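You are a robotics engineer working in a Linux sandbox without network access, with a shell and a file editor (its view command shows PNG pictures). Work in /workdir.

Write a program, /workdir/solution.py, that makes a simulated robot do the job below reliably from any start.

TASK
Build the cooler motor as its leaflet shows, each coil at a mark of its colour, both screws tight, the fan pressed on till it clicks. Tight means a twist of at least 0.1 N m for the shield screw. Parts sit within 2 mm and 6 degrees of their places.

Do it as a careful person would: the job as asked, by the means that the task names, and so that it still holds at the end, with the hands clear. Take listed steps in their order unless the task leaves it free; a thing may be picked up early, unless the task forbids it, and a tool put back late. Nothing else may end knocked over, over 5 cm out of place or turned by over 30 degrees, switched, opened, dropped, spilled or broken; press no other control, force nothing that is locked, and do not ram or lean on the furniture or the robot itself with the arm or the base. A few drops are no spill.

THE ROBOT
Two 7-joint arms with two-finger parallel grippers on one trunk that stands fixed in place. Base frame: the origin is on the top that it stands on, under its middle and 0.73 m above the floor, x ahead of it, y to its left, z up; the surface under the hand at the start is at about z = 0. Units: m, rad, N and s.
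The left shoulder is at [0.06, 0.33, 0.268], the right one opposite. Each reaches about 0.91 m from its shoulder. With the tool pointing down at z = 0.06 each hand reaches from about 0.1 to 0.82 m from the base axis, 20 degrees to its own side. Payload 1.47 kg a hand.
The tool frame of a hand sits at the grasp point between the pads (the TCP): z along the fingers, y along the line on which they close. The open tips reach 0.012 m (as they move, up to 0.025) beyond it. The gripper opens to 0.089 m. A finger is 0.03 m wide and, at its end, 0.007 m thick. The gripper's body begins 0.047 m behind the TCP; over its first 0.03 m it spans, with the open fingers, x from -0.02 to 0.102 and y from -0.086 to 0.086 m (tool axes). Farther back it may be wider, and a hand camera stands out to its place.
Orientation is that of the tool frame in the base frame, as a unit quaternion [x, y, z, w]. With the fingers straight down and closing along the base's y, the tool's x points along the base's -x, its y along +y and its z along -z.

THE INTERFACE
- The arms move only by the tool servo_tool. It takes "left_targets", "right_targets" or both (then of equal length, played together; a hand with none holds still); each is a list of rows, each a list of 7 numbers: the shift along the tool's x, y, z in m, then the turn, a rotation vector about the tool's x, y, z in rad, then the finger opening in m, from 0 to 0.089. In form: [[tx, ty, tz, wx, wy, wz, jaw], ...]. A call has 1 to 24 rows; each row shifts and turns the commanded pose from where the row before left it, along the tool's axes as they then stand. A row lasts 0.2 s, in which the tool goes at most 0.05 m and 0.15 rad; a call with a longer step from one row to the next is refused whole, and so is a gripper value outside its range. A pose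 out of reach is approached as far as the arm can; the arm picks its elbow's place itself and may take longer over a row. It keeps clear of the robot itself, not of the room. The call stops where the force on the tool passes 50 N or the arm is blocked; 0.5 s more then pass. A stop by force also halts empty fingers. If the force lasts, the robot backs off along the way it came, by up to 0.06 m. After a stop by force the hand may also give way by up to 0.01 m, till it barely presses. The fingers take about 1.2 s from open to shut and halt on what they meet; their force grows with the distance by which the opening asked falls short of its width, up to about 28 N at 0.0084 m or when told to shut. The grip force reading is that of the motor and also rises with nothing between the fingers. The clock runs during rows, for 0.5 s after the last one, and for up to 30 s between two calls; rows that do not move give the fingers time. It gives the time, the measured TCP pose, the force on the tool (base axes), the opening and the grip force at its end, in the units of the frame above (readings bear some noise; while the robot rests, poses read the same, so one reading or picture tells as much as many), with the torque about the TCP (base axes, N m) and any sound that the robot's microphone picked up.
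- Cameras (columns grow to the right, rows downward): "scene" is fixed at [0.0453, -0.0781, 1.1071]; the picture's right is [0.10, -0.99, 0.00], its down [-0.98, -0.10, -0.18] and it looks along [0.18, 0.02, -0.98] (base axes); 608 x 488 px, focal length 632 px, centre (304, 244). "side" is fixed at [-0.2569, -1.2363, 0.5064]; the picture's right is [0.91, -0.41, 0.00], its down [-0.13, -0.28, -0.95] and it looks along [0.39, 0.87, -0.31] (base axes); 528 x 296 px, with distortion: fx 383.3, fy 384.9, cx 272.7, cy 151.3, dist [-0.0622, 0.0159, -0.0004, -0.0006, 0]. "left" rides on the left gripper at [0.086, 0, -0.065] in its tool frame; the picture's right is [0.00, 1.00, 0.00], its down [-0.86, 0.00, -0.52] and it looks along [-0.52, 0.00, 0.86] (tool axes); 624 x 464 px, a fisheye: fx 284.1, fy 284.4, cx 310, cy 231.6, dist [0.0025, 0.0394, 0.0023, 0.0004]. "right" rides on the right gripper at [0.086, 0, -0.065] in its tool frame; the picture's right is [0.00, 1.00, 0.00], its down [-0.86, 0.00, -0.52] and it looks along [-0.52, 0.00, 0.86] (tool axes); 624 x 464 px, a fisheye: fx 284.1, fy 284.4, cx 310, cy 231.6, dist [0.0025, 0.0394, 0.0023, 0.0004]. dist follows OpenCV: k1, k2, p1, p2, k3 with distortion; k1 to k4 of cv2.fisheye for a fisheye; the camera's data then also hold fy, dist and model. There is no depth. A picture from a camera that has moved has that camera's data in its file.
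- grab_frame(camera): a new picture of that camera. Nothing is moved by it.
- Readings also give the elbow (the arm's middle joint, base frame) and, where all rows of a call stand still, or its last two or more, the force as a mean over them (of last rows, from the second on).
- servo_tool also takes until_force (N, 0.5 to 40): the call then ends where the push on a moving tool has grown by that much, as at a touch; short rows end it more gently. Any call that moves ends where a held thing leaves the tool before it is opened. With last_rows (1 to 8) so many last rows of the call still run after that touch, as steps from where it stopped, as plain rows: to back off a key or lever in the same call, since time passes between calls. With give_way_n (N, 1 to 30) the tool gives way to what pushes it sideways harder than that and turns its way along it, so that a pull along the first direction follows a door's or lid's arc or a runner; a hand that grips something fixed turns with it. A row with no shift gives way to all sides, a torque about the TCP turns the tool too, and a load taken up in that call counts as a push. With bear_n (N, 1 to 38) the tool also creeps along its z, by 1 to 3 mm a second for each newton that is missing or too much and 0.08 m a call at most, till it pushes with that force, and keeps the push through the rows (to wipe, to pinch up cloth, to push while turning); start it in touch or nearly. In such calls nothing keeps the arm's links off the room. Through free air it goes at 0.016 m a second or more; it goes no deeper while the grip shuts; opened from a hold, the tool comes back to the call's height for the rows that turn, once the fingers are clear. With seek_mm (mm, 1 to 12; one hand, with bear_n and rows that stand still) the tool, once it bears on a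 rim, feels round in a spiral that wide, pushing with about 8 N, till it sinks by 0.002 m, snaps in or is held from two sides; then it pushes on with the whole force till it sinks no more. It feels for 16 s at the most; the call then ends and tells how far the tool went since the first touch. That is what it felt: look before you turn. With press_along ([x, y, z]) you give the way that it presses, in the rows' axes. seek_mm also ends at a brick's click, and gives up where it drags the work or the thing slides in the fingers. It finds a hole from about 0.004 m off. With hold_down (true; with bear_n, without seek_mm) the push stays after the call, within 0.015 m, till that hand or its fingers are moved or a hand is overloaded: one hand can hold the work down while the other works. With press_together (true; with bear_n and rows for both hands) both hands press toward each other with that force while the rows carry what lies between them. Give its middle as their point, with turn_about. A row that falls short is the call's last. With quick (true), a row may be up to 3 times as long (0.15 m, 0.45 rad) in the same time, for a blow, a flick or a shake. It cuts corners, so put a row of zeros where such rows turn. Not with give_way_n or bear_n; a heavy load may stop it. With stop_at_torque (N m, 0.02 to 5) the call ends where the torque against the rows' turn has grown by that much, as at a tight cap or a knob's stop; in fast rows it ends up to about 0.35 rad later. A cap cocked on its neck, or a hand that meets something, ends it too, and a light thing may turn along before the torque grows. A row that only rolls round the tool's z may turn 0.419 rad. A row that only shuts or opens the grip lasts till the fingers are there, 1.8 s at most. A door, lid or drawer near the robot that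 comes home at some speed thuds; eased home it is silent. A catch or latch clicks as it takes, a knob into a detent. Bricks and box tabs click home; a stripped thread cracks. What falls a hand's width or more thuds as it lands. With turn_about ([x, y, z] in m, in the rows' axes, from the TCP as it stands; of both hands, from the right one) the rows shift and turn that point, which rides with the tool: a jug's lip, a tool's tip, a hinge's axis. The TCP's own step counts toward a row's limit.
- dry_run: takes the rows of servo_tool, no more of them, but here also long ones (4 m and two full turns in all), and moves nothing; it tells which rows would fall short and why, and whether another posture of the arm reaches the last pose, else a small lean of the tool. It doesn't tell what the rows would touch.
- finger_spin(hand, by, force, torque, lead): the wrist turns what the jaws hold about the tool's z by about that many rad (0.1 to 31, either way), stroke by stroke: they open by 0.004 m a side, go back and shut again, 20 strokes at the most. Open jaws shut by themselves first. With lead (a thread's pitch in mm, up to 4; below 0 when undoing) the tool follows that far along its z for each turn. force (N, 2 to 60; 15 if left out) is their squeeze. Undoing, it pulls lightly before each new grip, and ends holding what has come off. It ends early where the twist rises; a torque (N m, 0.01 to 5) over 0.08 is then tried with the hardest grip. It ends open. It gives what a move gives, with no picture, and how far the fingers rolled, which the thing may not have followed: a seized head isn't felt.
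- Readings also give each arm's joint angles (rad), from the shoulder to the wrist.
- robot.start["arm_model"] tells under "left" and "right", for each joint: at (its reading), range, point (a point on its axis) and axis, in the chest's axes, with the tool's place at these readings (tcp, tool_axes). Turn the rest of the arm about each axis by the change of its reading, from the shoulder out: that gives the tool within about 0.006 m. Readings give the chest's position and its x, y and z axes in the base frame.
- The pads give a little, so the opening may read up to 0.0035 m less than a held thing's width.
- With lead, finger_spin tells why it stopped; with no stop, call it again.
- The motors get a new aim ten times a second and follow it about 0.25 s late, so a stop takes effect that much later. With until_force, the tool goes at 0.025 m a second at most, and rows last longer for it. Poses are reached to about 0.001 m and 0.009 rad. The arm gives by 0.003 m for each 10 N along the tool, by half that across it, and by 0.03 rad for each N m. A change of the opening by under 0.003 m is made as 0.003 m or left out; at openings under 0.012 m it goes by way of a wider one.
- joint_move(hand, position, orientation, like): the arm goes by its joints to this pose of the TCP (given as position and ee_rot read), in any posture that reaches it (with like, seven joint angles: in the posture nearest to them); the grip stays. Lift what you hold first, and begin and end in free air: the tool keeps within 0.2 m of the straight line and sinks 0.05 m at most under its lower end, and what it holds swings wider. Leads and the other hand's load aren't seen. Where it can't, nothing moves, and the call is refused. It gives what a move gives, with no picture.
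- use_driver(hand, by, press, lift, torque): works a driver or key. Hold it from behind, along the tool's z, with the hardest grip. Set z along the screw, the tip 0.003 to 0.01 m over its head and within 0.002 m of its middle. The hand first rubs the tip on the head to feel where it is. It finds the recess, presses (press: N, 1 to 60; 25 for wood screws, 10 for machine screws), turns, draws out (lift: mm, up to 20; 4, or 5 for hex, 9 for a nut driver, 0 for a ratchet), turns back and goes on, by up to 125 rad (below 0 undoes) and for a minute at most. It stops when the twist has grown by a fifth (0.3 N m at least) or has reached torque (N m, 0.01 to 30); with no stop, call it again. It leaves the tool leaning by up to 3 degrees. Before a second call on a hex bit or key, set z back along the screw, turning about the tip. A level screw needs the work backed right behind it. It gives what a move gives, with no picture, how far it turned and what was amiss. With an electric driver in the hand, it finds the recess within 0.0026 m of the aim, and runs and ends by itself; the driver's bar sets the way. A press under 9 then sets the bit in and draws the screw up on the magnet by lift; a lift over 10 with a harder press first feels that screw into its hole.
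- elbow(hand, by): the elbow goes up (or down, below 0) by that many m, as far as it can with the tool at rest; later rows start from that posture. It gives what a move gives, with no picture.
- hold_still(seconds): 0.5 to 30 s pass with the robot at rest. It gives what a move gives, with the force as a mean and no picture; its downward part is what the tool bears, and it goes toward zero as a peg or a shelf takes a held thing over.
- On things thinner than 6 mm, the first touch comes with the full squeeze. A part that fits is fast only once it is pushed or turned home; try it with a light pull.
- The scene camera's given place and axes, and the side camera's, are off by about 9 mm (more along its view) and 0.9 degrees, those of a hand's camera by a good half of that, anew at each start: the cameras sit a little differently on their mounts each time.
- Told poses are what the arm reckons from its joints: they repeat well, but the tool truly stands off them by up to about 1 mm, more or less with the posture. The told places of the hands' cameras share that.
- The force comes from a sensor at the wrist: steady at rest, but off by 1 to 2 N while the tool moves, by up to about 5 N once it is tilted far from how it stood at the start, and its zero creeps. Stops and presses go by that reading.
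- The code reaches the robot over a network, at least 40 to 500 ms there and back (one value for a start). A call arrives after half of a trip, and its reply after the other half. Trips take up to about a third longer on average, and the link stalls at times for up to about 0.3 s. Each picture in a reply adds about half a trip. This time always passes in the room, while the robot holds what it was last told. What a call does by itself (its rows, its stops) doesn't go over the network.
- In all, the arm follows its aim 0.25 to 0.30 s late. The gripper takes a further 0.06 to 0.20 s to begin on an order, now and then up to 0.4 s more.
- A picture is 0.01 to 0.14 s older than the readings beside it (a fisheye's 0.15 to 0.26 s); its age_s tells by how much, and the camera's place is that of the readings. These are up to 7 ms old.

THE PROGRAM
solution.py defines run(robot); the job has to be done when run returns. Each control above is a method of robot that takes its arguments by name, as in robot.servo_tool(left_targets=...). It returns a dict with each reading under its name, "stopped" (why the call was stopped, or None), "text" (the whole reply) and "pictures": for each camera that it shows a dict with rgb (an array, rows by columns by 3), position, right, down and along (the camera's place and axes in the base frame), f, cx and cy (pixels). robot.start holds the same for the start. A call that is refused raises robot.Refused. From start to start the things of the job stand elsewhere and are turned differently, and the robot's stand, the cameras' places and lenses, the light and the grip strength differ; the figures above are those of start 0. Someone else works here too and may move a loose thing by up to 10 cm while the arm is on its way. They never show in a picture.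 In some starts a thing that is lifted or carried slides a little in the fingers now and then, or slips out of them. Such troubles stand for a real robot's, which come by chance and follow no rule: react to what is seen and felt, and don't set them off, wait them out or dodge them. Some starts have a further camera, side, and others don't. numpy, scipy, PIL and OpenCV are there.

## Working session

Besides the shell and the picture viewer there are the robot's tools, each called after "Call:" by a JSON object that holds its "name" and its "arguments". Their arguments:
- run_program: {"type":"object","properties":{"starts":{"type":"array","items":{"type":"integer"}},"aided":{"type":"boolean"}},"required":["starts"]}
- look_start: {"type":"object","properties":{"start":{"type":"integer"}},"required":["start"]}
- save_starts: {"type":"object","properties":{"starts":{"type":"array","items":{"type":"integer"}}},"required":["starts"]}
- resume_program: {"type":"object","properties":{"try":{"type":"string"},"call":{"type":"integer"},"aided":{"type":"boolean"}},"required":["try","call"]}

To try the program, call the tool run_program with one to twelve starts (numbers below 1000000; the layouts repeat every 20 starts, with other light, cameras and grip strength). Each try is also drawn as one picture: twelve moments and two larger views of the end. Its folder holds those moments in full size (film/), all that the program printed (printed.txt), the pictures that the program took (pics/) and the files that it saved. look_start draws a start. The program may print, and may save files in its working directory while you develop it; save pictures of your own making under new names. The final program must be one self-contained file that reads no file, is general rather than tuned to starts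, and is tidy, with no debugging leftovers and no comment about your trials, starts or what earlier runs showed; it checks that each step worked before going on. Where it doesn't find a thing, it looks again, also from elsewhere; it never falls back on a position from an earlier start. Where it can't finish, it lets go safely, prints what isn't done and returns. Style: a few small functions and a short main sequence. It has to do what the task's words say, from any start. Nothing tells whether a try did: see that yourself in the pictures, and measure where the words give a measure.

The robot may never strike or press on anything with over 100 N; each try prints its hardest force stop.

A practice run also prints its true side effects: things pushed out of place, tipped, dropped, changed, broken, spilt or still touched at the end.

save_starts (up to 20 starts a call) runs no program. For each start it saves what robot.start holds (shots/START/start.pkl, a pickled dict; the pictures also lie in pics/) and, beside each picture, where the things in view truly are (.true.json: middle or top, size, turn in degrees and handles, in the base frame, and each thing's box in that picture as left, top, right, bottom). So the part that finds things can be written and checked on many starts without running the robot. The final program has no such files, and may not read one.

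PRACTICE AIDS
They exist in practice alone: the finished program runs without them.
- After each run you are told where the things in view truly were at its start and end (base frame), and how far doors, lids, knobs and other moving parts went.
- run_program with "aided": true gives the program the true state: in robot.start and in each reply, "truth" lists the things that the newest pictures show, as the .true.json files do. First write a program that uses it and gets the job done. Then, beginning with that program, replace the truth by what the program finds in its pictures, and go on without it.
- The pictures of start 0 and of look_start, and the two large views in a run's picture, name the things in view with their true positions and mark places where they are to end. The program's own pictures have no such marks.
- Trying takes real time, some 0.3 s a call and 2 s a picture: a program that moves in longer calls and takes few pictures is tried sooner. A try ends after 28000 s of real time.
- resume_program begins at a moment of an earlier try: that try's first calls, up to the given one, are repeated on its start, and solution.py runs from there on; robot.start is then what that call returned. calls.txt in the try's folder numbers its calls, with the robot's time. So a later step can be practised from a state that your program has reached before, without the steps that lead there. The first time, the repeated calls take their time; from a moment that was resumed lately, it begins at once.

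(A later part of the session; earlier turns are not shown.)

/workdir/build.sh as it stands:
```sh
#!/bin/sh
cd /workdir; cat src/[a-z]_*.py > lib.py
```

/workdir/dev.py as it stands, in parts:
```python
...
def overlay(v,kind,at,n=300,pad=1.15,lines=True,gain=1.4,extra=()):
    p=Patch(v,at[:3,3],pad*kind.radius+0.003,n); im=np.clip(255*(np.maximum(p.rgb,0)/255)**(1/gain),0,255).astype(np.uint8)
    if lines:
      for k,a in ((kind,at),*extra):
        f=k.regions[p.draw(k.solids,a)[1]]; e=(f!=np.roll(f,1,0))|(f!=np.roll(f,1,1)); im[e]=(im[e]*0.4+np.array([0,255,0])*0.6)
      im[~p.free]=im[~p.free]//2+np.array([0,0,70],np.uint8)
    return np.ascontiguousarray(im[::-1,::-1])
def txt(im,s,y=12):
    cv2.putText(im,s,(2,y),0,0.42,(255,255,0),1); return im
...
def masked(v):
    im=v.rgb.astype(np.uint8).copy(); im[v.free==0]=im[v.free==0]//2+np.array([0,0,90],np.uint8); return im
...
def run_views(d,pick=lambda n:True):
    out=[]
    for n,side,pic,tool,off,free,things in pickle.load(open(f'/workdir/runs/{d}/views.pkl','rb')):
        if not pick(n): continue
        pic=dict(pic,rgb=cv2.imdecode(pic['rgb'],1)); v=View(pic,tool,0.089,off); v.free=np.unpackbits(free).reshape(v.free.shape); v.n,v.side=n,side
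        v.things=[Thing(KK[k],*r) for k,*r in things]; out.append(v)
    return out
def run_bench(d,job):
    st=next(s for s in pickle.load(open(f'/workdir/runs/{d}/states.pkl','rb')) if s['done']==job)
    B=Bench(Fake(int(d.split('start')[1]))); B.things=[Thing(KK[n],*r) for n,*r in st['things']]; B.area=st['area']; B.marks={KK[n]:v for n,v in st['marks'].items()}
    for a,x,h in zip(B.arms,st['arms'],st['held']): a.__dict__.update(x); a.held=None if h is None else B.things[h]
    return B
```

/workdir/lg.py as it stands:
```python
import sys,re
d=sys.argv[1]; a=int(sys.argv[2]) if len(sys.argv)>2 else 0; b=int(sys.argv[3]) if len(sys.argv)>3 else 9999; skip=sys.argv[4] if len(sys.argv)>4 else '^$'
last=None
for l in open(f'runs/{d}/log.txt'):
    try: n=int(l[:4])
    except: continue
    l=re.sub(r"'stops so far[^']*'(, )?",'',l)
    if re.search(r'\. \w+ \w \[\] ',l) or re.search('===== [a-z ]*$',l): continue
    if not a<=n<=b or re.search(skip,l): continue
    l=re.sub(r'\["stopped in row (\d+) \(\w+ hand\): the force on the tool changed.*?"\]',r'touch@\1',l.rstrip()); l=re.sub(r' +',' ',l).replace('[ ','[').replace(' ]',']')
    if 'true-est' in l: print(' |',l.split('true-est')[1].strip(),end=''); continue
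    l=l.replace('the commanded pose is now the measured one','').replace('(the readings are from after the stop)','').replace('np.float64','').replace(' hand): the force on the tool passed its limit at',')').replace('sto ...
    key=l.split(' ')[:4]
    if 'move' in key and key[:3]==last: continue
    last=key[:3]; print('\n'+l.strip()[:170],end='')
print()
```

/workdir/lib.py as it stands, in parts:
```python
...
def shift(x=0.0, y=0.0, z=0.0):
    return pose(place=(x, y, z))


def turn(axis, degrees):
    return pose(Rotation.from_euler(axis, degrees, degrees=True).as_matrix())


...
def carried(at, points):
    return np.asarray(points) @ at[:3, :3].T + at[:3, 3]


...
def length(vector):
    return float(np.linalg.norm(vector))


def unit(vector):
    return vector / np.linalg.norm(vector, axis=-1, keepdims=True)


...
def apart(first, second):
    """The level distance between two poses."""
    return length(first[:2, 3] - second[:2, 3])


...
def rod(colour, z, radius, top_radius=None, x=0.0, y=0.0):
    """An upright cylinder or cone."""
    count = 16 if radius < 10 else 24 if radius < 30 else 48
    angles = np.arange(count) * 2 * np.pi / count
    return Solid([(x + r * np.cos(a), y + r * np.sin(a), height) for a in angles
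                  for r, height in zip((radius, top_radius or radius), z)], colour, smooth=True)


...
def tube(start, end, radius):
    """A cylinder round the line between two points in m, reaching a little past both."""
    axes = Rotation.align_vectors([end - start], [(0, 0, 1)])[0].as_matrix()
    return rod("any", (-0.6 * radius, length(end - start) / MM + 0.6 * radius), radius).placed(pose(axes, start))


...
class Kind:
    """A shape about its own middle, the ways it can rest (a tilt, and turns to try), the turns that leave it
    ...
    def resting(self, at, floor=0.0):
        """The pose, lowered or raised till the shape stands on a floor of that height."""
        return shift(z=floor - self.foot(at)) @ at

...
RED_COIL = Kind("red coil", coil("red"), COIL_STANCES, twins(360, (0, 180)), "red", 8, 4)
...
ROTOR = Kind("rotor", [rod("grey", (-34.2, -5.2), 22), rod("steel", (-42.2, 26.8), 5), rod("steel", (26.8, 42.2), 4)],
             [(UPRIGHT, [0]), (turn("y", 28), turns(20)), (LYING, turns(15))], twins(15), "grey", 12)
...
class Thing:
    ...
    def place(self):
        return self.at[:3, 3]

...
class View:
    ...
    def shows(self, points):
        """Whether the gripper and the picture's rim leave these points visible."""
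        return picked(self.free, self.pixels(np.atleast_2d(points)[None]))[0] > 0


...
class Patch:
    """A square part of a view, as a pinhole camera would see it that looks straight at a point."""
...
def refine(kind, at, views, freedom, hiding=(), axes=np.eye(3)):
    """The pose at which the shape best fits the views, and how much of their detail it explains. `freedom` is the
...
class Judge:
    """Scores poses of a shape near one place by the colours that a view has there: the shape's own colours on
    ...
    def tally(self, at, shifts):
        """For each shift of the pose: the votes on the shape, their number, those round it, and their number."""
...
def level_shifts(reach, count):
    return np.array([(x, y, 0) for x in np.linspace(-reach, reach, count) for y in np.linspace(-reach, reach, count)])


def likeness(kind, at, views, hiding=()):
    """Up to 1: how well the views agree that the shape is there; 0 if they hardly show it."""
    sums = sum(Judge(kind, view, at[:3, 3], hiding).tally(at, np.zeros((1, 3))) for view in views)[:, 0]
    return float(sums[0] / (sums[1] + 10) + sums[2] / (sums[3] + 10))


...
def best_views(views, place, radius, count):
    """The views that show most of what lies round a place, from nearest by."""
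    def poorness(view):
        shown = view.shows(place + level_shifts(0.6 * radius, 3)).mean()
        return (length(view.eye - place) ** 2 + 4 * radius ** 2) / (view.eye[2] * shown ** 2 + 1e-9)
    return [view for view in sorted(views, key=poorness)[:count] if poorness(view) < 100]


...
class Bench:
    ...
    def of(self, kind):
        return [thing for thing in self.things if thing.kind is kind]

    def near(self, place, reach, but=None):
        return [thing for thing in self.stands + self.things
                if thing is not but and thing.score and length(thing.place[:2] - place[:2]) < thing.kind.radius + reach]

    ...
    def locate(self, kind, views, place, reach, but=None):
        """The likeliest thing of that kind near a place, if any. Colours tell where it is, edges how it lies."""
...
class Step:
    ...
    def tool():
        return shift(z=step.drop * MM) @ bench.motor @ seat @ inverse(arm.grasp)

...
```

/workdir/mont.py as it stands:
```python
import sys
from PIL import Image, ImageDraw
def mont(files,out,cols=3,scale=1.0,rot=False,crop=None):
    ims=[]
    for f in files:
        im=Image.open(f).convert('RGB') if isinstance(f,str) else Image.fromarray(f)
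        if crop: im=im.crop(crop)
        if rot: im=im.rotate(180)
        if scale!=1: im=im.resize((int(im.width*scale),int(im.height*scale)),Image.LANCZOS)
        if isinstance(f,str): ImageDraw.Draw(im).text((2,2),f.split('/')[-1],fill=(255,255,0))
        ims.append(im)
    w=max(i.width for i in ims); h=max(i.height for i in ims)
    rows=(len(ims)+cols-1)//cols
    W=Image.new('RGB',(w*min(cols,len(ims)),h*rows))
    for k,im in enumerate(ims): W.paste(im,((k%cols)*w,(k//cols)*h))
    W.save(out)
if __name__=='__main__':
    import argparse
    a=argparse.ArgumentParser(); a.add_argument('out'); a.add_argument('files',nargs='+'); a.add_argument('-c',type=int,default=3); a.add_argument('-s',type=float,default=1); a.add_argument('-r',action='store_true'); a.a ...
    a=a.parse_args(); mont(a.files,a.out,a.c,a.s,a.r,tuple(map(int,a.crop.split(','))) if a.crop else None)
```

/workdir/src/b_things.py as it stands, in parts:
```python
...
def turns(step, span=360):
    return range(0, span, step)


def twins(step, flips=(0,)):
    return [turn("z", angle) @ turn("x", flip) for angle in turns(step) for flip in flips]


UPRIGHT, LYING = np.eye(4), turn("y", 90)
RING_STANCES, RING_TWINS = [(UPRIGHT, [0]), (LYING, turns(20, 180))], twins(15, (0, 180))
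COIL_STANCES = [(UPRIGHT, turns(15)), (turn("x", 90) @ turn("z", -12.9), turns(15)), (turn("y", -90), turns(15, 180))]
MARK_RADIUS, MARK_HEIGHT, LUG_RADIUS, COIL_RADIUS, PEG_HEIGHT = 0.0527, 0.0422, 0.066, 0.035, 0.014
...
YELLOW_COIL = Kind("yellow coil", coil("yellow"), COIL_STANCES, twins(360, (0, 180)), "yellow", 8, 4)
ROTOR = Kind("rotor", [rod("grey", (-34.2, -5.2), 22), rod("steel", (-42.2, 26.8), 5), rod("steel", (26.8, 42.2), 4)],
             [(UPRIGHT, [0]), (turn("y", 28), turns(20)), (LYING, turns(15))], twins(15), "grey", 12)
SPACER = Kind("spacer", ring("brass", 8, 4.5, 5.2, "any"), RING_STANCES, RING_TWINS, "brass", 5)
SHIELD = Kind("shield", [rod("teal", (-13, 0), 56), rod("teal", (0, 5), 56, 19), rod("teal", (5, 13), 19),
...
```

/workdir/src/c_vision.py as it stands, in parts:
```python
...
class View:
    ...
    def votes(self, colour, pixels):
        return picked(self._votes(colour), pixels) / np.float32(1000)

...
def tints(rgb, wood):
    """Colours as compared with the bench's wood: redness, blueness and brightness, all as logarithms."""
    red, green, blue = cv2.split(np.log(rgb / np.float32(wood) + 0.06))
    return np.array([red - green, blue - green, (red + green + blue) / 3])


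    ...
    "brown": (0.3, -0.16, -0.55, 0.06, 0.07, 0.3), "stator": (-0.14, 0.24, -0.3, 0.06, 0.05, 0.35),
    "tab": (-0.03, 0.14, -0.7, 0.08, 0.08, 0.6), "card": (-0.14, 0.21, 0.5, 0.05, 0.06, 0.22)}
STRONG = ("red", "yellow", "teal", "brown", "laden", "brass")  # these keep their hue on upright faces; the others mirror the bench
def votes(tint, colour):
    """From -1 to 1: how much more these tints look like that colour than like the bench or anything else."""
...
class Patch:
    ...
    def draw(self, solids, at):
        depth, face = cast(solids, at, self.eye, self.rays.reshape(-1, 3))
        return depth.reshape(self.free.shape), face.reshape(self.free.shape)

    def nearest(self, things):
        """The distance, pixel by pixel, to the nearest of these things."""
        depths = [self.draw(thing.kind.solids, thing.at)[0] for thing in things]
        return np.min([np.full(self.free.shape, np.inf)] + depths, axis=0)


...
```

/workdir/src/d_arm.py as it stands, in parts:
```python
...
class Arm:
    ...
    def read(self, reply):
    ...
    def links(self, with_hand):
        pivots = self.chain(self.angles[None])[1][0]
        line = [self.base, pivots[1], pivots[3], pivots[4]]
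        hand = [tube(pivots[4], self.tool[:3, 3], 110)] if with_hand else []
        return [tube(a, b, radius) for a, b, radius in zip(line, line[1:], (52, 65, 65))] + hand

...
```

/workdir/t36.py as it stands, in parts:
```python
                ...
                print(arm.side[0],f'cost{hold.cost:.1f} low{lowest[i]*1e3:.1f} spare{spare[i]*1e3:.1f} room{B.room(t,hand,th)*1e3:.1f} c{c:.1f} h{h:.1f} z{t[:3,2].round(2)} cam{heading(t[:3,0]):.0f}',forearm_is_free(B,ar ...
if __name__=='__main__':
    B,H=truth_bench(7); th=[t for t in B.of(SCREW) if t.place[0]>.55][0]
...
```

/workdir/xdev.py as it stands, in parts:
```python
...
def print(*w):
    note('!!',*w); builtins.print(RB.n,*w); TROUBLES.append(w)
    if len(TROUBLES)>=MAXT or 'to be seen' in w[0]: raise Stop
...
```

```bash
cd /workdir; cat > t41.py <<'E'
from dev import *
import lib,sys
lib.DEBUG=True; lib.note=lambda *a: None
def replay(d,job,ns,kind,place):
    B=run_bench(d,job); V=run_views(d,lambda n:n in ns); B.things=V[-1].things
    th=min(B.of(kind),key=lambda t:length(t.place[:2]-place)); print(d,ns,th.place,[v.n for v in V])
    f=B.locate(kind,V,th.place,.012,th); hid=B.near(th.place,.08,th)
    print('found',f and (f.place,f.score,[round(likeness(kind,f.at,[v],hid),2) for v in V]),[t.kind.name for t in hid])
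    return B,V,th,f
if __name__=='__main__':
    B,V,th,f=replay('029_start10',5,(264,267),RED_COIL,(.103,.206))
    for v in V:
        j=Judge(RED_COIL,v,th.place,B.near(th.place,.08,th)); print(j.tally(th.at,np.zeros((1,3))).ravel(), v.wood)
    cv2.imwrite('v/a.jpg',np.hstack([masked(v) for v in V])[...,::-1])
E
grep -n "===== job" runs/029_start10/log.txt | cut -c1-80; python t41.py 2>&1 | cut -c1-200 | head -40
```

```text
2:   0 ===== job 0 t 0 real 0 cpu 1
44:  60 ===== job 1 t 177.0 real 496 cpu 118
62:  86 ===== job 2 t 270.8 real 605 cpu 127
79: 113 ===== job 3 t 335.4 real 680 cpu 137
96: 140 ===== job 4 t 393.8 real 753 cpu 145
126: 184 ===== job 5 t 490.4 real 874 cpu 159
155: 228 ===== job 6 t 592.0 real 988 cpu 174
029_start10 (264, 267) [0.1031 0.2077 0.02  ] [264, 267]
       red coil [0.103 0.208 0.02 ] -153 [ 0. -0.  1.] 0.25 0.26 2580
       red coil [0.103 0.207 0.02 ] 28 [-0. -0.  1.] 0.14 0.11 881
       red coil [0.1   0.212 0.014] 29 [-0.2  1.   0. ] 0.08 0.08 1046
found (array([0.103 , 0.2077, 0.02  ]), 0.2599008847809222, [0.41, -0.16]) ['post', "arm's column"]
[108.752 249.     -1.298 181.   ] [125.001 106.001  88.001]
[-16.443   89.      -0.8424 117.    ] [98.001 82.001 68.001]
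```

View /workdir/v/a.jpg

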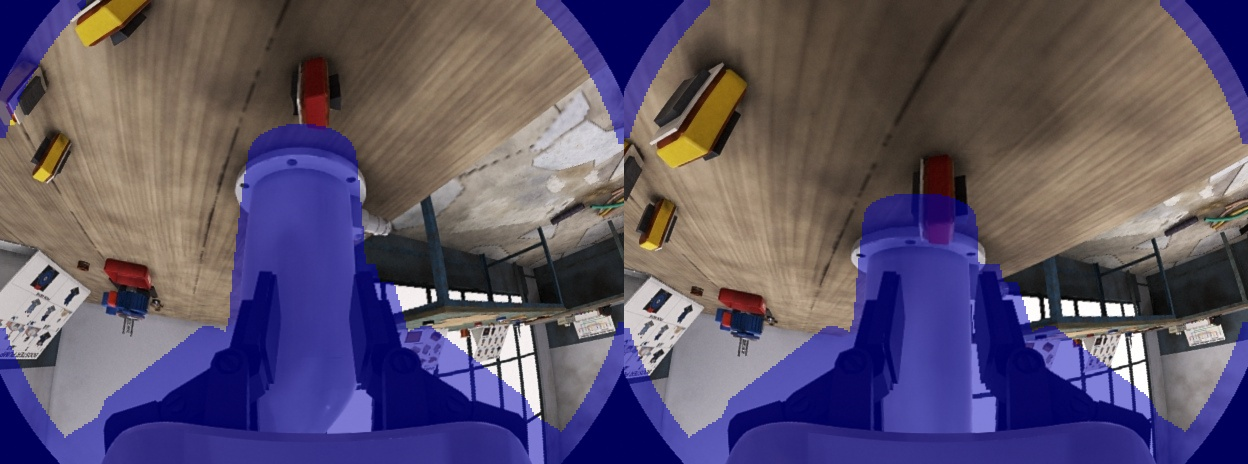

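```bash
cd /workdir; python lg.py 029_start2 118 270 'left|seek|held|track|proud|touch' | cut -c1-170 | head -50; python lg.py 029_start13 183 346 'left|seek|held|track|proud|touch' | cut -c1-200 | head -40;  python lg.py 029_start16 195 230 'left|seek|held|track|proud|touch' | cut -c1-170 | head -20
```

```text
118 confirm red coil 0.5 [0.2 -0.3 0. 0. -0. 0.6] | [1.1 0.4 0.] yaw 92.0 91 tilt 0
121 confirm red coil 0.51 [-0.7 -0.3 -0. 0. 0. 1.] | [1.8 0.7 0.] yaw 92.0 92 tilt 0
124 gap 16.4 16.8
125 !! the red coil slipped out; trying again
134 red coil 5 []
155 red coil 4 []
155 move red coil inf None
159 confirm red coil 0.43 [-0.1 1.2 0. -0. -0. 1.9] | [-0.3 -0.5 0.] yaw -175.0 -175 tilt 0
162 confirm red coil 0.44 [0.3 -0.2 -0. -0. -0. -0.6] | [-0.5 -0.3 0.] yaw -175.0 -175 tilt 0
165 gap 26.9 26.000000000000004 | [0.1 -0.1 0.4] yaw 120.0 119 tilt 0
176 confirm red coil 0.6 [0.4 1. -0. -0. 0. 1.2] | [-0.4 -0. 0.] yaw 121.0 121 tilt 0
179 confirm red coil 0.65 [-0.2 0.1 -0. -0. -0. -0.4] | [-0.2 -0.1 0.] yaw 121.0 121 tilt 0
182 gap 16.4 16.8 | [0.4 -0.8 -0.1] yaw 180.0 -179 tilt 0 | [-0.1 -1. 1.3] yaw 179.0 179 tilt 0
199 ===== job 4 t 503.8 real 876 cpu 169
200 move red coil inf None
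203 confirm red coil 0.52 [-0.4 0.7 0. 0. 0. -4.1] | [-0.5 -0.3 0.] yaw 54.0 54 tilt 0
206 confirm red coil 0.35 [0.3 -0.5 -0. -0. 0. 0.7] | [-0.8 0.1 0.] yaw 54.0 55 tilt 0
209 gap 26.9 26.000000000000004 | [-0.3 -0.2 -0.2] yaw 30.0 29 tilt 0
220 confirm red coil 0.67 [-0.6 0.4 -0. 0. -0. 0.4] | [0.6 -0.4 0.] yaw 30.0 30 tilt 0
223 confirm red coil 0.54 [0.4 -0.5 -0. 0. -0. 0.2] | [0.2 0. 0.] yaw 30.0 31 tilt 0
226 gap 16.4 16.8 | [-0.2 0.6 -0.6] yaw 90.0 89 tilt 0 | [0. -0.4 1.1] yaw 91.0 90 tilt 1
243 ===== job 5 t 597.5 real 988 cpu 187
244 move red coil inf None
247 confirm red coil 0.51 [2. 0.5 -0. 0. -0. 2.7] | [-0.4 0.4 0.] yaw -127.0 -129 tilt 0 | [-0.4 0.4 0.] yaw -127.0 -129 tilt 0
250 !! the red coil is not where it was; trying again
260 red coil 1 [(0.204, 0.364, 0.36)]
260 move red coil inf None
264 confirm red coil 0.42 [0.5 -0.4 0. -0. -0. -3.9] | [-0.2 0.2 0.] yaw -127.0 -128 tilt 0 | [-0.2 0.2 0.] yaw -127.0 -128 tilt 0
267 !! the red coil is not where it was; trying again

183 confirm red coil 0.65 [-1.1 -0.7 -0. 0. 0. -0.2] | [-0.3 1.9 0.] yaw 124.0 124 tilt 0
186 confirm red coil 0.5 [0.1 -0.2 -0. 0. -0. -0.2] | [-0.4 2.1 0.] yaw 124.0 124 tilt 0
189 gap 26.8 26.000000000000004
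190 !! the red coil slipped out; trying again
200 red coil 3 []
214 red coil 6 []
214 move red coil inf None
218 confirm red coil 0.56 [-1.4 -1.3 0. 0. -0. -2.4] | [0.7 1.2 0.] yaw -104.0 -104 tilt 0
221 confirm red coil 0.4 [-0.6 -0.1 0. -0. 0. -0.1] | [1.3 1.3 -0.] yaw -104.0 -104 tilt 0
224 gap 26.8 26.000000000000004 | [-0.5 0.9 -1.7] yaw -120.0 -120 tilt 0
235 confirm red coil 0.59 [-0.3 0.7 0. -0. 0. -0.5] | [0.3 -0.7 -0.] yaw -120.0 -121 tilt 0
238 confirm red coil 0.44 [-0.9 -1.6 -0. -0. -0. 1.2] | [1.1 0.9 -0.] yaw -120.0 -119 tilt 0
241 gap 16.3 16.8 | [-0. 0.1 0.1] yaw -179.0 -178 tilt 1 | [-0.2 -0.7 -0.5] yaw -180.0 -178 tilt 1
260 ===== job 6 t 616.0 real 1091 cpu 203
290 red coil 2 [(0.14, -0.17, -0.11)]
346 red coil 4 []
346 !! no red coil is to be seen; trying again

200 ===== job 6 t 506.4 real 953 cpu 173
201 move red coil inf None
204 confirm red coil 0.51 [0.5 0.6 -0. 0. 0. -4.6] | [1.1 -0.2 0.] yaw 11.0 10 tilt 0 | [1.1 -0.2 0.] yaw 11.0 10 tilt 0
207 !! the red coil is not where it was; trying again
217 red coil 1 [(0.182, 0.326, 0.4)]
217 move red coil inf None
221 confirm red coil 0.57 [-0.2 -0. -0. -0. 0. 0.1] | [1. 0.5 0.] yaw 11.0 12 tilt 0 | [1. 0.5 0.] yaw 11.0 12 tilt 0
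224 !! the red coil is not where it was; trying again
```

```bash
cd /workdir; cat > t42.py <<'E'
from dev import *
rows=[]
for d,a,b,p,yaw in (('029_start2',126,155,(.229,.103,.014),61),('029_start13',191,290,(.136,-.169,.014),162)):
    V=run_views(d,lambda n:a<=n<=b); p=np.array(p); vs=best_views(V,p,.025,4); ims=[]
    for v in vs:
        pt=Patch(v,p,.035,300); ims.append(txt(np.ascontiguousarray(np.clip(255*(pt.rgb/255)**(1/1.3),0,255).astype(np.uint8)),f'{v.n} {length(v.eye-p):.2f}'))
    rows.append(np.hstack(ims))
cv2.imwrite('v/a.jpg',np.vstack(rows)[...,::-1])
E
python t42.py
```

```text
(no output)
```

View /workdir/v/a.jpg

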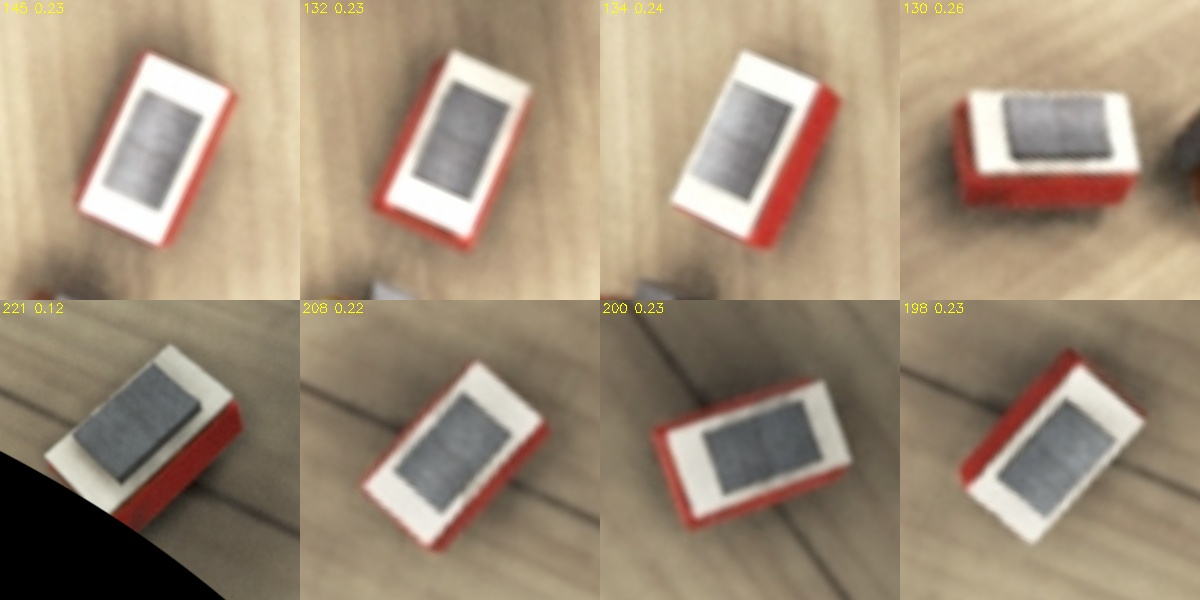

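```bash
cd /workdir; cat > t43.py <<'E'
from t41 import *
rows=[]
for d,job,ns,p in (('029_start0',11,(425,),(.527,-.387)),('029_start18',11,(396,399),(.475,-.16)),('029_start7',11,(394,),(.236,-.065))):
    B,V,th,f=replay(d,job,ns,ROTOR,p); at=ROTOR.resting(shift(*p))
    at=refine(ROTOR,at,V,(4,4,.01,.01,.01,1))[0]; print(at[:3,3])
    v=V[-1]; rows.append(np.hstack([overlay(v,ROTOR,at,330,lines=False),overlay(v,ROTOR,at,330),overlay(v,ROTOR,f.at,330)]))
cv2.imwrite('v/a.jpg',np.vstack(rows)[...,::-1])
E
python t43.py 2>&1 | cut -c1-200 | head -40
```

```text
029_start0 (425,) [ 0.5254 -0.3868  0.0422] [425]
       rotor [ 0.526 -0.388  0.042] -1 [ 0. -0.  1.] 0.83 0.76 79
       rotor [ 0.529 -0.387  0.041] 6 [-0.5  0.   0.9] 0.58 0.51 452
found (array([ 0.5291, -0.3868,  0.0405]), 0.5060874076929128, [0.51]) ['post', 'leaflet', 'block']
[ 0.5266 -0.3873  0.0422]
029_start18 (396, 399) [ 0.4735 -0.156   0.0405] [396, 399]
       rotor [ 0.473 -0.159  0.042] 14 [-0.  0.  1.] 0.87 0.87 347
       rotor [ 0.471 -0.157  0.041] 166 [-0.5  0.   0.9] 0.66 0.57 756
       rotor [ 0.473 -0.162  0.041] -112 [-0.5 -0.   0.9] 0.63 0.61 1333
found (array([ 0.4728, -0.1621,  0.0405]), 0.6087347541771881, [0.52, 0.68]) ['post', 'leaflet', 'housing', 'block', 'yellow coil']
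[ 0.4746 -0.1599  0.0422]
029_start7 (394,) [ 0.2359 -0.0652  0.0422] [394]
       rotor [ 0.237 -0.065  0.042] -1 [ 0. -0.  1.] 0.8 0.73 37
       rotor [ 0.236 -0.061  0.041] 76 [-0.5  0.   0.9] 0.6 0.56 238
       rotor [ 0.239 -0.065  0.041] 6 [-0.5  0.   0.9] 0.56 0.53 160
found (array([ 0.2362, -0.0613,  0.0405]), 0.5592067499727125, [0.56]) ['post', "arm's column", 'housing', 'rail', 'slinger']
[ 0.2373 -0.0651  0.0422]
```

View /workdir/v/a.jpg

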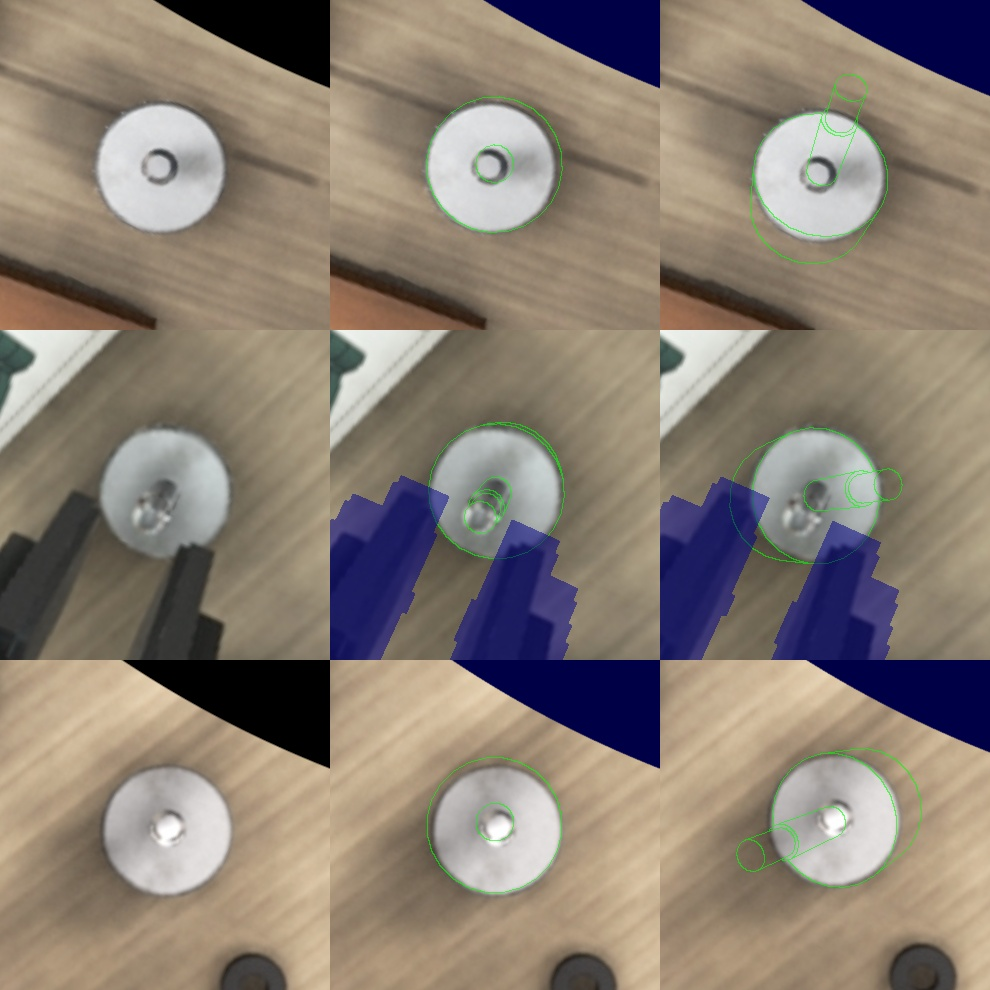

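```bash
cd /workdir; cat > t44.py <<'E'
from dev import *
rows=[]
for d,p in (('029_start16',(.352,-.398,.022)),('029_start10',(.119,-.158,.038)),('029_start18',(.475,-.16,.042))):
    V=run_views(d); p=np.array(p); ims=[]
    c=[v for v in V if v.shows(p+level_shifts(.03,3)).all() and (d[-2:]!='18' or unit(v.eye-p)[2]<.8)]
    c.sort(key=lambda v:length(v.eye-p))
    for v in c[:4]:
        th=min((t for t in V[-1].things if t.kind is ROTOR),key=lambda t:length(t.place-p))
        ims.append(txt(overlay(v,ROTOR,th.at,360,lines=False,gain=1.2),f'{v.n} {length(v.eye-p):.2f}'))
    print(th.at.round(3))
    rows.append(np.hstack(ims))
cv2.imwrite('v/a.jpg',np.vstack(rows)[...,::-1])
E
python t44.py
```

```text
[[-0.736 -0.602 -0.31   0.555]
 [ 0.515 -0.795  0.321 -0.278]
 [-0.44   0.077  0.895  0.041]
 [ 0.     0.     0.     1.   ]]
[[-0.389 -0.89  -0.237  0.118]
 [ 0.813 -0.453  0.365 -0.158]
 [-0.432 -0.051  0.9    0.041]
 [ 0.     0.     0.     1.   ]]
[[-0.028 -0.999  0.019  0.475]
 [-0.005 -0.019 -1.    -0.18 ]
 [ 1.    -0.028 -0.004  0.022]
 [ 0.     0.     0.     1.   ]]
```

View /workdir/v/a.jpg

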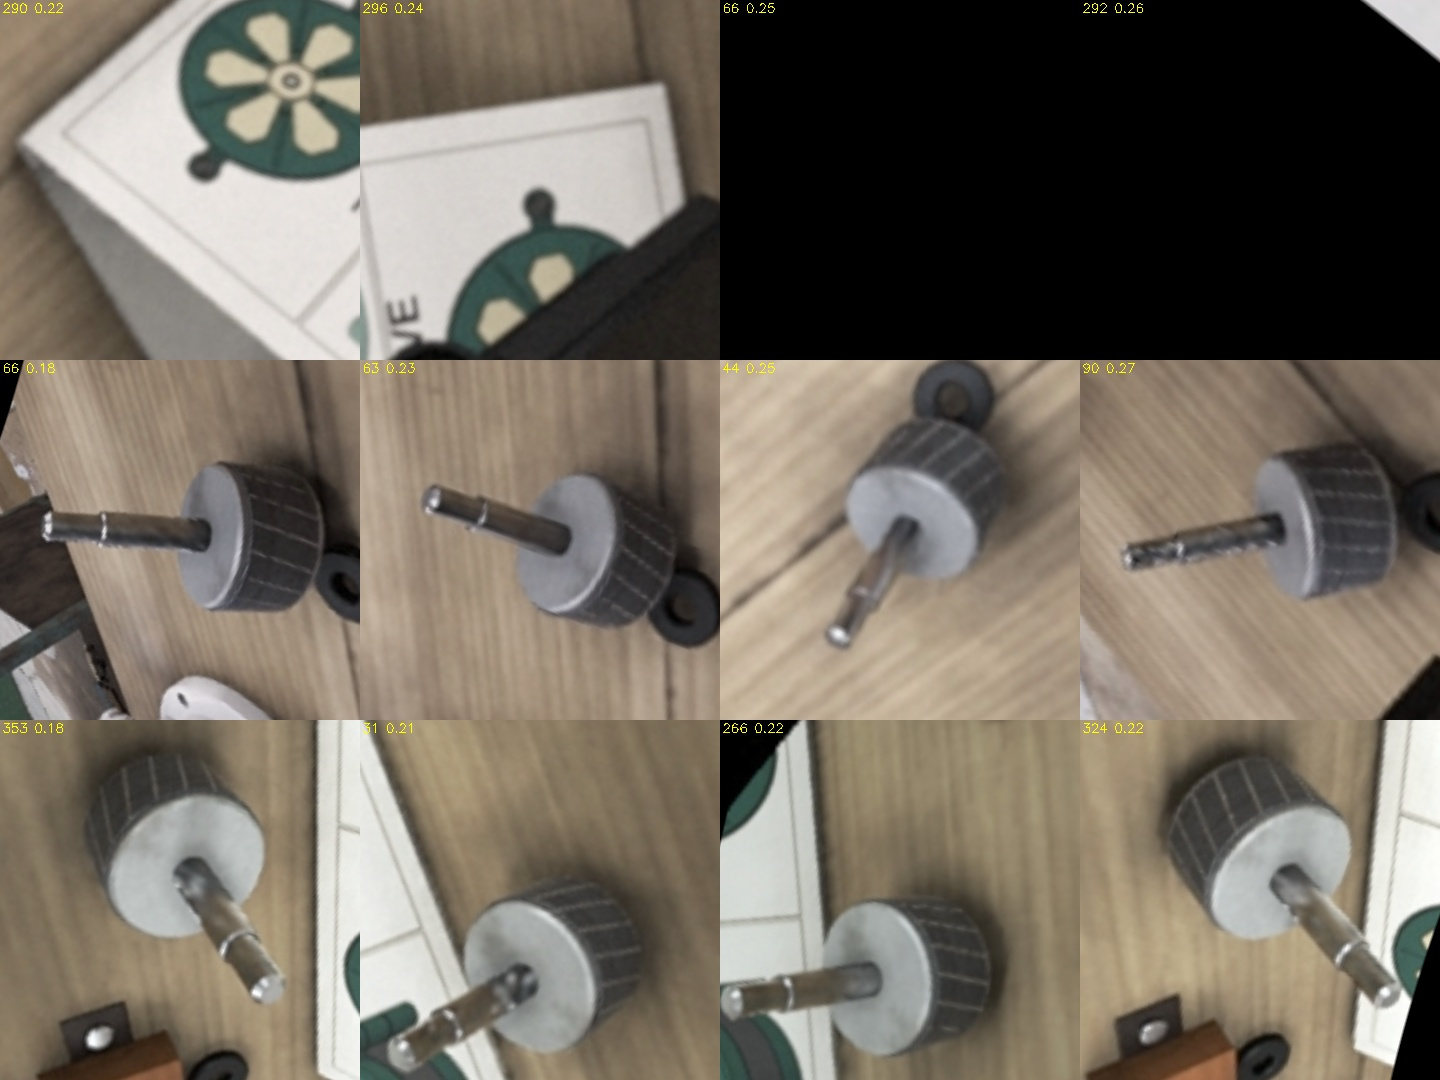

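```bash
cd /workdir; cat > t45.py <<'E'
from dev import *
p=np.array((.475,-.16,.042)); V=run_views('029_start18',lambda n:n<400)
c=[v for v in V if v.shows(p+level_shifts(.03,3)).all()]; c.sort(key=lambda v:length(v.eye-p)); c=c[:10]
def K(rb=22,z0=-31.7,z1=-7.7,rr=20.7,zt=-5.2,zs=26.8):
    return Kind('r',[rod('iron',(z0,z1),rb),rod('grey',(-34.2,zt),rr),rod('steel',(-42.2,zs),5),rod('steel',(zs,42.2),4)])
at=shift(.475,-.16,.0422); best=dict(rb=22,z0=-31.7,z1=-7.7,rr=20.7,zt=-5.2)
def ev(**k):
    a,e=refine(K(**k),at,c,(1,1,.01,.01,.01,.01)); return e,a
for it in range(2):
  for key,st in (('rr',.4),('zt',.5),('z1',.7),('rb',.3),('z0',.8)):
    r=[(ev(**dict(best,**{key:best[key]+d*st}))[0],best[key]+d*st) for d in (-2,-1,0,1,2)]; best[key]=max(r)[1]; print(key,[(round(e),round(x,1)) for e,x in r])
e,a=ev(**best); print(best,a[:3,3])
cv2.imwrite('v/a.jpg',np.hstack([overlay(v,K(**best),a,360,gain=1.2) for v in (c[0],c[3],c[6],c[9])])[...,::-1])
E
python t45.py
```

```text
rr [(9558, 19.9), (9519, 20.3), (8390, 20.7), (6999, 21.1), (5014, 21.5)]
zt [(8996, -6.2), (9269, -5.7), (9558, -5.2), (9812, -4.7), (9920, -4.2)]
z1 [(9043, -9.1), (9479, -8.4), (9920, -7.7), (9966, -7.0), (10127, -6.3)]
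rb [(10010, 21.4), (10243, 21.7), (10127, 22.0), (9389, 22.3), (8416, 22.6)]
z0 [(10106, -33.3), (10277, -32.5), (10243, -31.7), (10168, -30.9), (10186, -30.1)]
rr [(9478, 19.1), (9961, 19.5), (10277, 19.9), (9842, 20.3), (8521, 20.7)]
zt [(10217, -5.2), (10353, -4.7), (10277, -4.2), (10279, -3.7), (10266, -3.2)]
z1 [(10004, -7.7), (10266, -7.0), (10353, -6.3), (10261, -5.6), (9890, -4.9)]
rb [(8804, 21.1), (10071, 21.4), (10353, 21.7), (10075, 22.0), (9206, 22.3)]
z0 [(9989, -34.1), (10154, -33.3), (10353, -32.5), (10321, -31.7), (10226, -30.9)]
{'rb': 21.7, 'z0': -32.5, 'z1': -6.300000000000001, 'rr': 19.9, 'zt': -4.7} [ 0.4743 -0.1591  0.0422]
```

View /workdir/v/a.jpg

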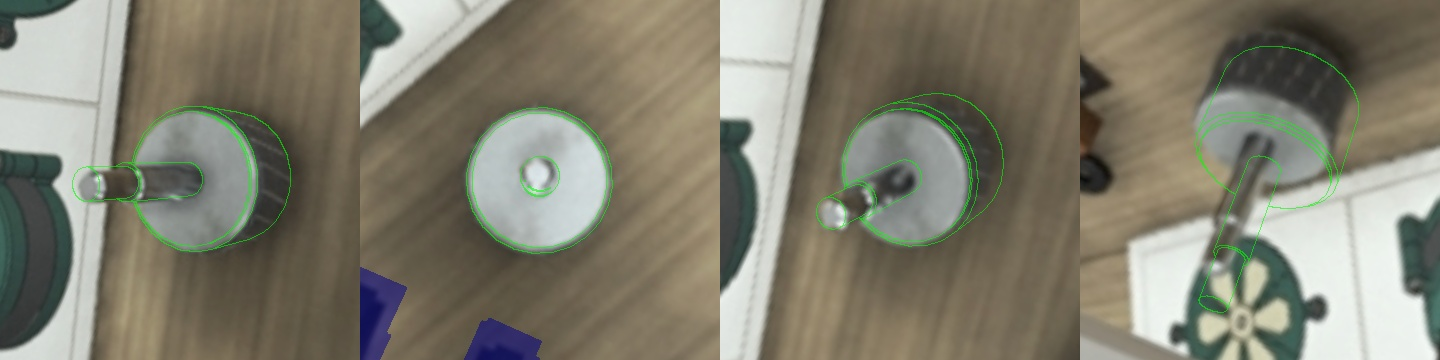

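```bash
cd /workdir; python - <<'E'
p='src/b_things.py'; s=open(p).read()
old=s[s.index('ROTOR = Kind('):s.index('SPACER = Kind(')]
s=s.replace(old,'''ROTOR = Kind("rotor", [rod("core", (-32.5, -6.5), 21.8), rod("grey", (-34.2, -4.8), 20), rod("steel", (-42.2, 26.8), 5),
                       rod("steel", (26.8, 42.2), 4)],
             [(UPRIGHT, [0]), (turn("y", 28), turns(20)), (LYING, turns(15))], twins(15), "grey", 12)
''')
s=s.replace('''COIL_STANCES = [(UPRIGHT, turns(15)), (turn("x", 90) @ turn("z", -12.9), turns(15)), (turn("y", -90), turns(15, 180))]''',
'''COIL_STANCES = [(UPRIGHT, turns(15)), (turn("y", -90), turns(15, 180)), (turn("y", 90), turns(15, 180)),
                *[(turn("x", 90) @ turn("z", roll), turns(15)) for roll in (-12.9, -129.4)]]''')
open(p,'w').write(s)
p='src/c_vision.py'; s=open(p).read()
s=s.replace('''"tab": (''','''"core": (-0.08, 0.16, -0.8, 0.07, 0.08, 0.35),
    "tab": (''')
open(p,'w').write(s)
p='src/d_arm.py'; s=open(p).read()
s=s.replace('''        line = [self.base, pivots[1], pivots[3], pivots[4]]
        hand = [tube(pivots[4], self.tool[:3, 3], 110)] if with_hand else []
        return [tube(a, b, radius) for a, b, radius in zip(line, line[1:], (52, 65, 65))] + hand''','''        hand = [tube(pivots[4], self.tool[:3, 3], 110)] if with_hand else []
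        return [tube(pivots[1], pivots[3], 65), tube(pivots[3], pivots[4], 65)] + hand''')
open(p,'w').write(s)
E
./build.sh; cat > t46.py <<'E'
from dev import *
from collections import defaultdict
for t,_ in RED_COIL.stances: at=RED_COIL.resting(t); c=carried(at,RED_COIL.corners); print(at[2,:3].round(2),at[2,3].round(4),(c[:,2]<.0004).sum(), c[c[:,2]<.0004][:,:2].min(0),c[c[:,2]<.0004][:,:2].max(0))
D=defaultdict(list)
for s in (0,2,5,7,10,13,16,18):
    for v in run_views(f'029_start{s}',lambda n:n>60):
        for th in v.things:
            if th.score>.4 and not th.fitted and length(th.place-v.eye)<.24 and th.place[2]<.05 and th.kind in (RED_COIL,YELLOW_COIL,ROTOR) and abs(th.at[2,2])>.99 and v.shows(th.place)[0]:
                p=Patch(v,th.place,th.kind.radius,60); d,f=p.draw(th.kind.solids,th.at); hid=p.nearest([t for t in v.things if t is not th and t.score and apart(t.at,th.at)<.12+t.kind.radius])
                t=tints(p.rgb,v.wood); up=np.r_[th.kind.normals@th.at[2,:3]>.35,False][f]; col=th.kind.colours[f]
                for c in set(col.ravel())-{'none'}:
                    for u in (0,1):
                        m=cv2.erode(((col==c)&(up==u)&p.free&(d<hid)).astype(np.uint8),np.ones((3,3)))>0
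                        if m.sum()>8: D[c,u].append([*np.median(t[:,m],1),votes(t,c)[m].mean(),votes(t,'wood')[m].mean()])
pickle.dump(dict(D),open('tints2.pkl','wb'))
for k in sorted(D):
    a=np.array(D[k]); print(k,len(a),*[np.percentile(a[:,i],(3,25,50,75,97)).round(2) for i in range(5)])
E
python t46.py 2>&1 | sed 's/  */ /g;s/np.str_//' | cut -c1-220 | head -40
```

```text
[0. 0. 1.] 0.02 4 [-0.0056 -0.0129] [0.0049 0.0129]
[1. 0. 0.] 0.0127 4 [-0.012 -0.0075] [0.012 0.0075]
[-1. 0. 0.] 0.0133 4 [-0.012 -0.0051] [0.012 0.0051]
[-0.22 0.97 0. ] 0.0137 4 [ 0.0019 -0.02 ] [0.0043 0.02 ]
[-0.77 -0.63 0. ] 0.0135 4 [-0.0045 -0.0188] [0.0049 0.0188]
(('copper'), 0) 264 [0.11 0.36 0.49 0.61 0.75] [-0.82 -0.47 -0.33 -0.18 -0.03] [-1.69 -1.41 -1.22 -1.05 -0.6 ] [-0.25 0.24 0.44 0.59 0.68] [-1. -1. -1. -0.95 -0.62]
(('copper'), 1) 292 [-0. 0.31 0.47 0.56 0.72] [-0.87 -0.48 -0.25 -0.13 0.12] [-1.08 -0.78 -0.56 -0.28 0.36] [-0.24 0.29 0.53 0.61 0.69] [-1. -1. -0.98 -0.91 -0.65]
(('core'), 0) 36 [-0.09 -0.06 -0.04 -0.03 -0.03] [0.08 0.09 0.11 0.13 0.21] [-1.19 -1.12 -1.05 -0.97 -0.69] [0.56 0.68 0.82 0.92 0.96] [-0.96 -0.62 -0.47 -0.21 -0.11]
(('grey'), 1) 54 [-0.18 -0.16 -0.15 -0.15 -0.12] [0.22 0.24 0.25 0.25 0.27] [-0.14 0.22 0.39 0.51 0.72] [0.86 0.96 0.97 0.98 0.98] [-1. -1. -1. -1. -1.]
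(('iron'), 0) 367 [-0.08 -0.04 -0.02 0.02 0.09] [-0.02 0.05 0.08 0.11 0.19] [-1.9 -1.43 -1.12 -0.93 -0.62] [-0.53 -0.01 0.5 0.79 0.95] [-0.96 -0.7 -0.43 -0.21 -0.02]
(('iron'), 1) 400 [-0.14 -0.11 -0.1 -0.08 -0.02] [0.12 0.19 0.21 0.23 0.26] [-1.33 -0.84 -0.57 -0.37 -0.04] [0.43 0.82 0.9 0.93 0.95] [-1. -1. -0.96 -0.87 -0.57]
(('red'), 0) 100 [0.62 0.99 1.15 1.29 1.39] [-0.09 -0.05 -0.02 0. 0.04] [-1.47 -1.32 -1.06 -0.83 -0.48] [-0.16 0.24 0.56 0.67 0.8 ] [-1. -1. -1. -1. -0.99]
(('red'), 1) 132 [0.41 0.84 1.08 1.2 1.31] [0.09 0.14 0.17 0.2 0.24] [-0.93 -0.67 -0.34 -0.1 0.27] [0.08 0.75 0.8 0.83 0.85] [-1. -1. -1. -1. -1.]
(('steel'), 0) 40 [-0.13 -0.08 -0.06 -0.02 0. ] [0.02 0.04 0.12 0.16 0.23] [-0.91 -0.63 -0.53 -0.46 -0.21] [-0.58 -0.32 0.05 0.32 0.87] [-1. -0.66 -0.5 -0.31 -0.16]
(('steel'), 1) 21 [-0.17 -0.15 -0.14 -0.12 -0.08] [0.2 0.23 0.24 0.26 0.28] [-0.33 -0. 0.36 0.62 0.69] [0.74 0.91 0.92 0.93 0.94] [-1. -1. -1. -1. -0.8]
(('white'), 0) 73 [-0.1 -0.06 -0.05 -0.02 0.11] [-0.13 0.06 0.07 0.1 0.17] [-0.78 -0.38 -0.09 0.1 0.44] [-0.77 -0.31 0.26 0.62 0.93] [-0.91 -0.41 -0.12 -0.02 -0. ]
(('yellow'), 0) 206 [0.03 0.09 0.12 0.14 0.2 ] [-1.23 -1.11 -0.99 -0.78 -0.37] [-0.85 -0.49 -0.31 -0.17 0.15] [-0.11 0.47 0.66 0.78 0.87] [-1. -1. -1. -1. -0.92]
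(('yellow'), 1) 293 [-0.14 -0.06 -0.04 -0.01 0.08] [-1.11 -1.02 -0.9 -0.77 -0.22] [-0.2 0.12 0.22 0.33 0.61] [0.31 0.8 0.84 0.86 0.89] [-1. -1. -1. -1. -0.96]
```

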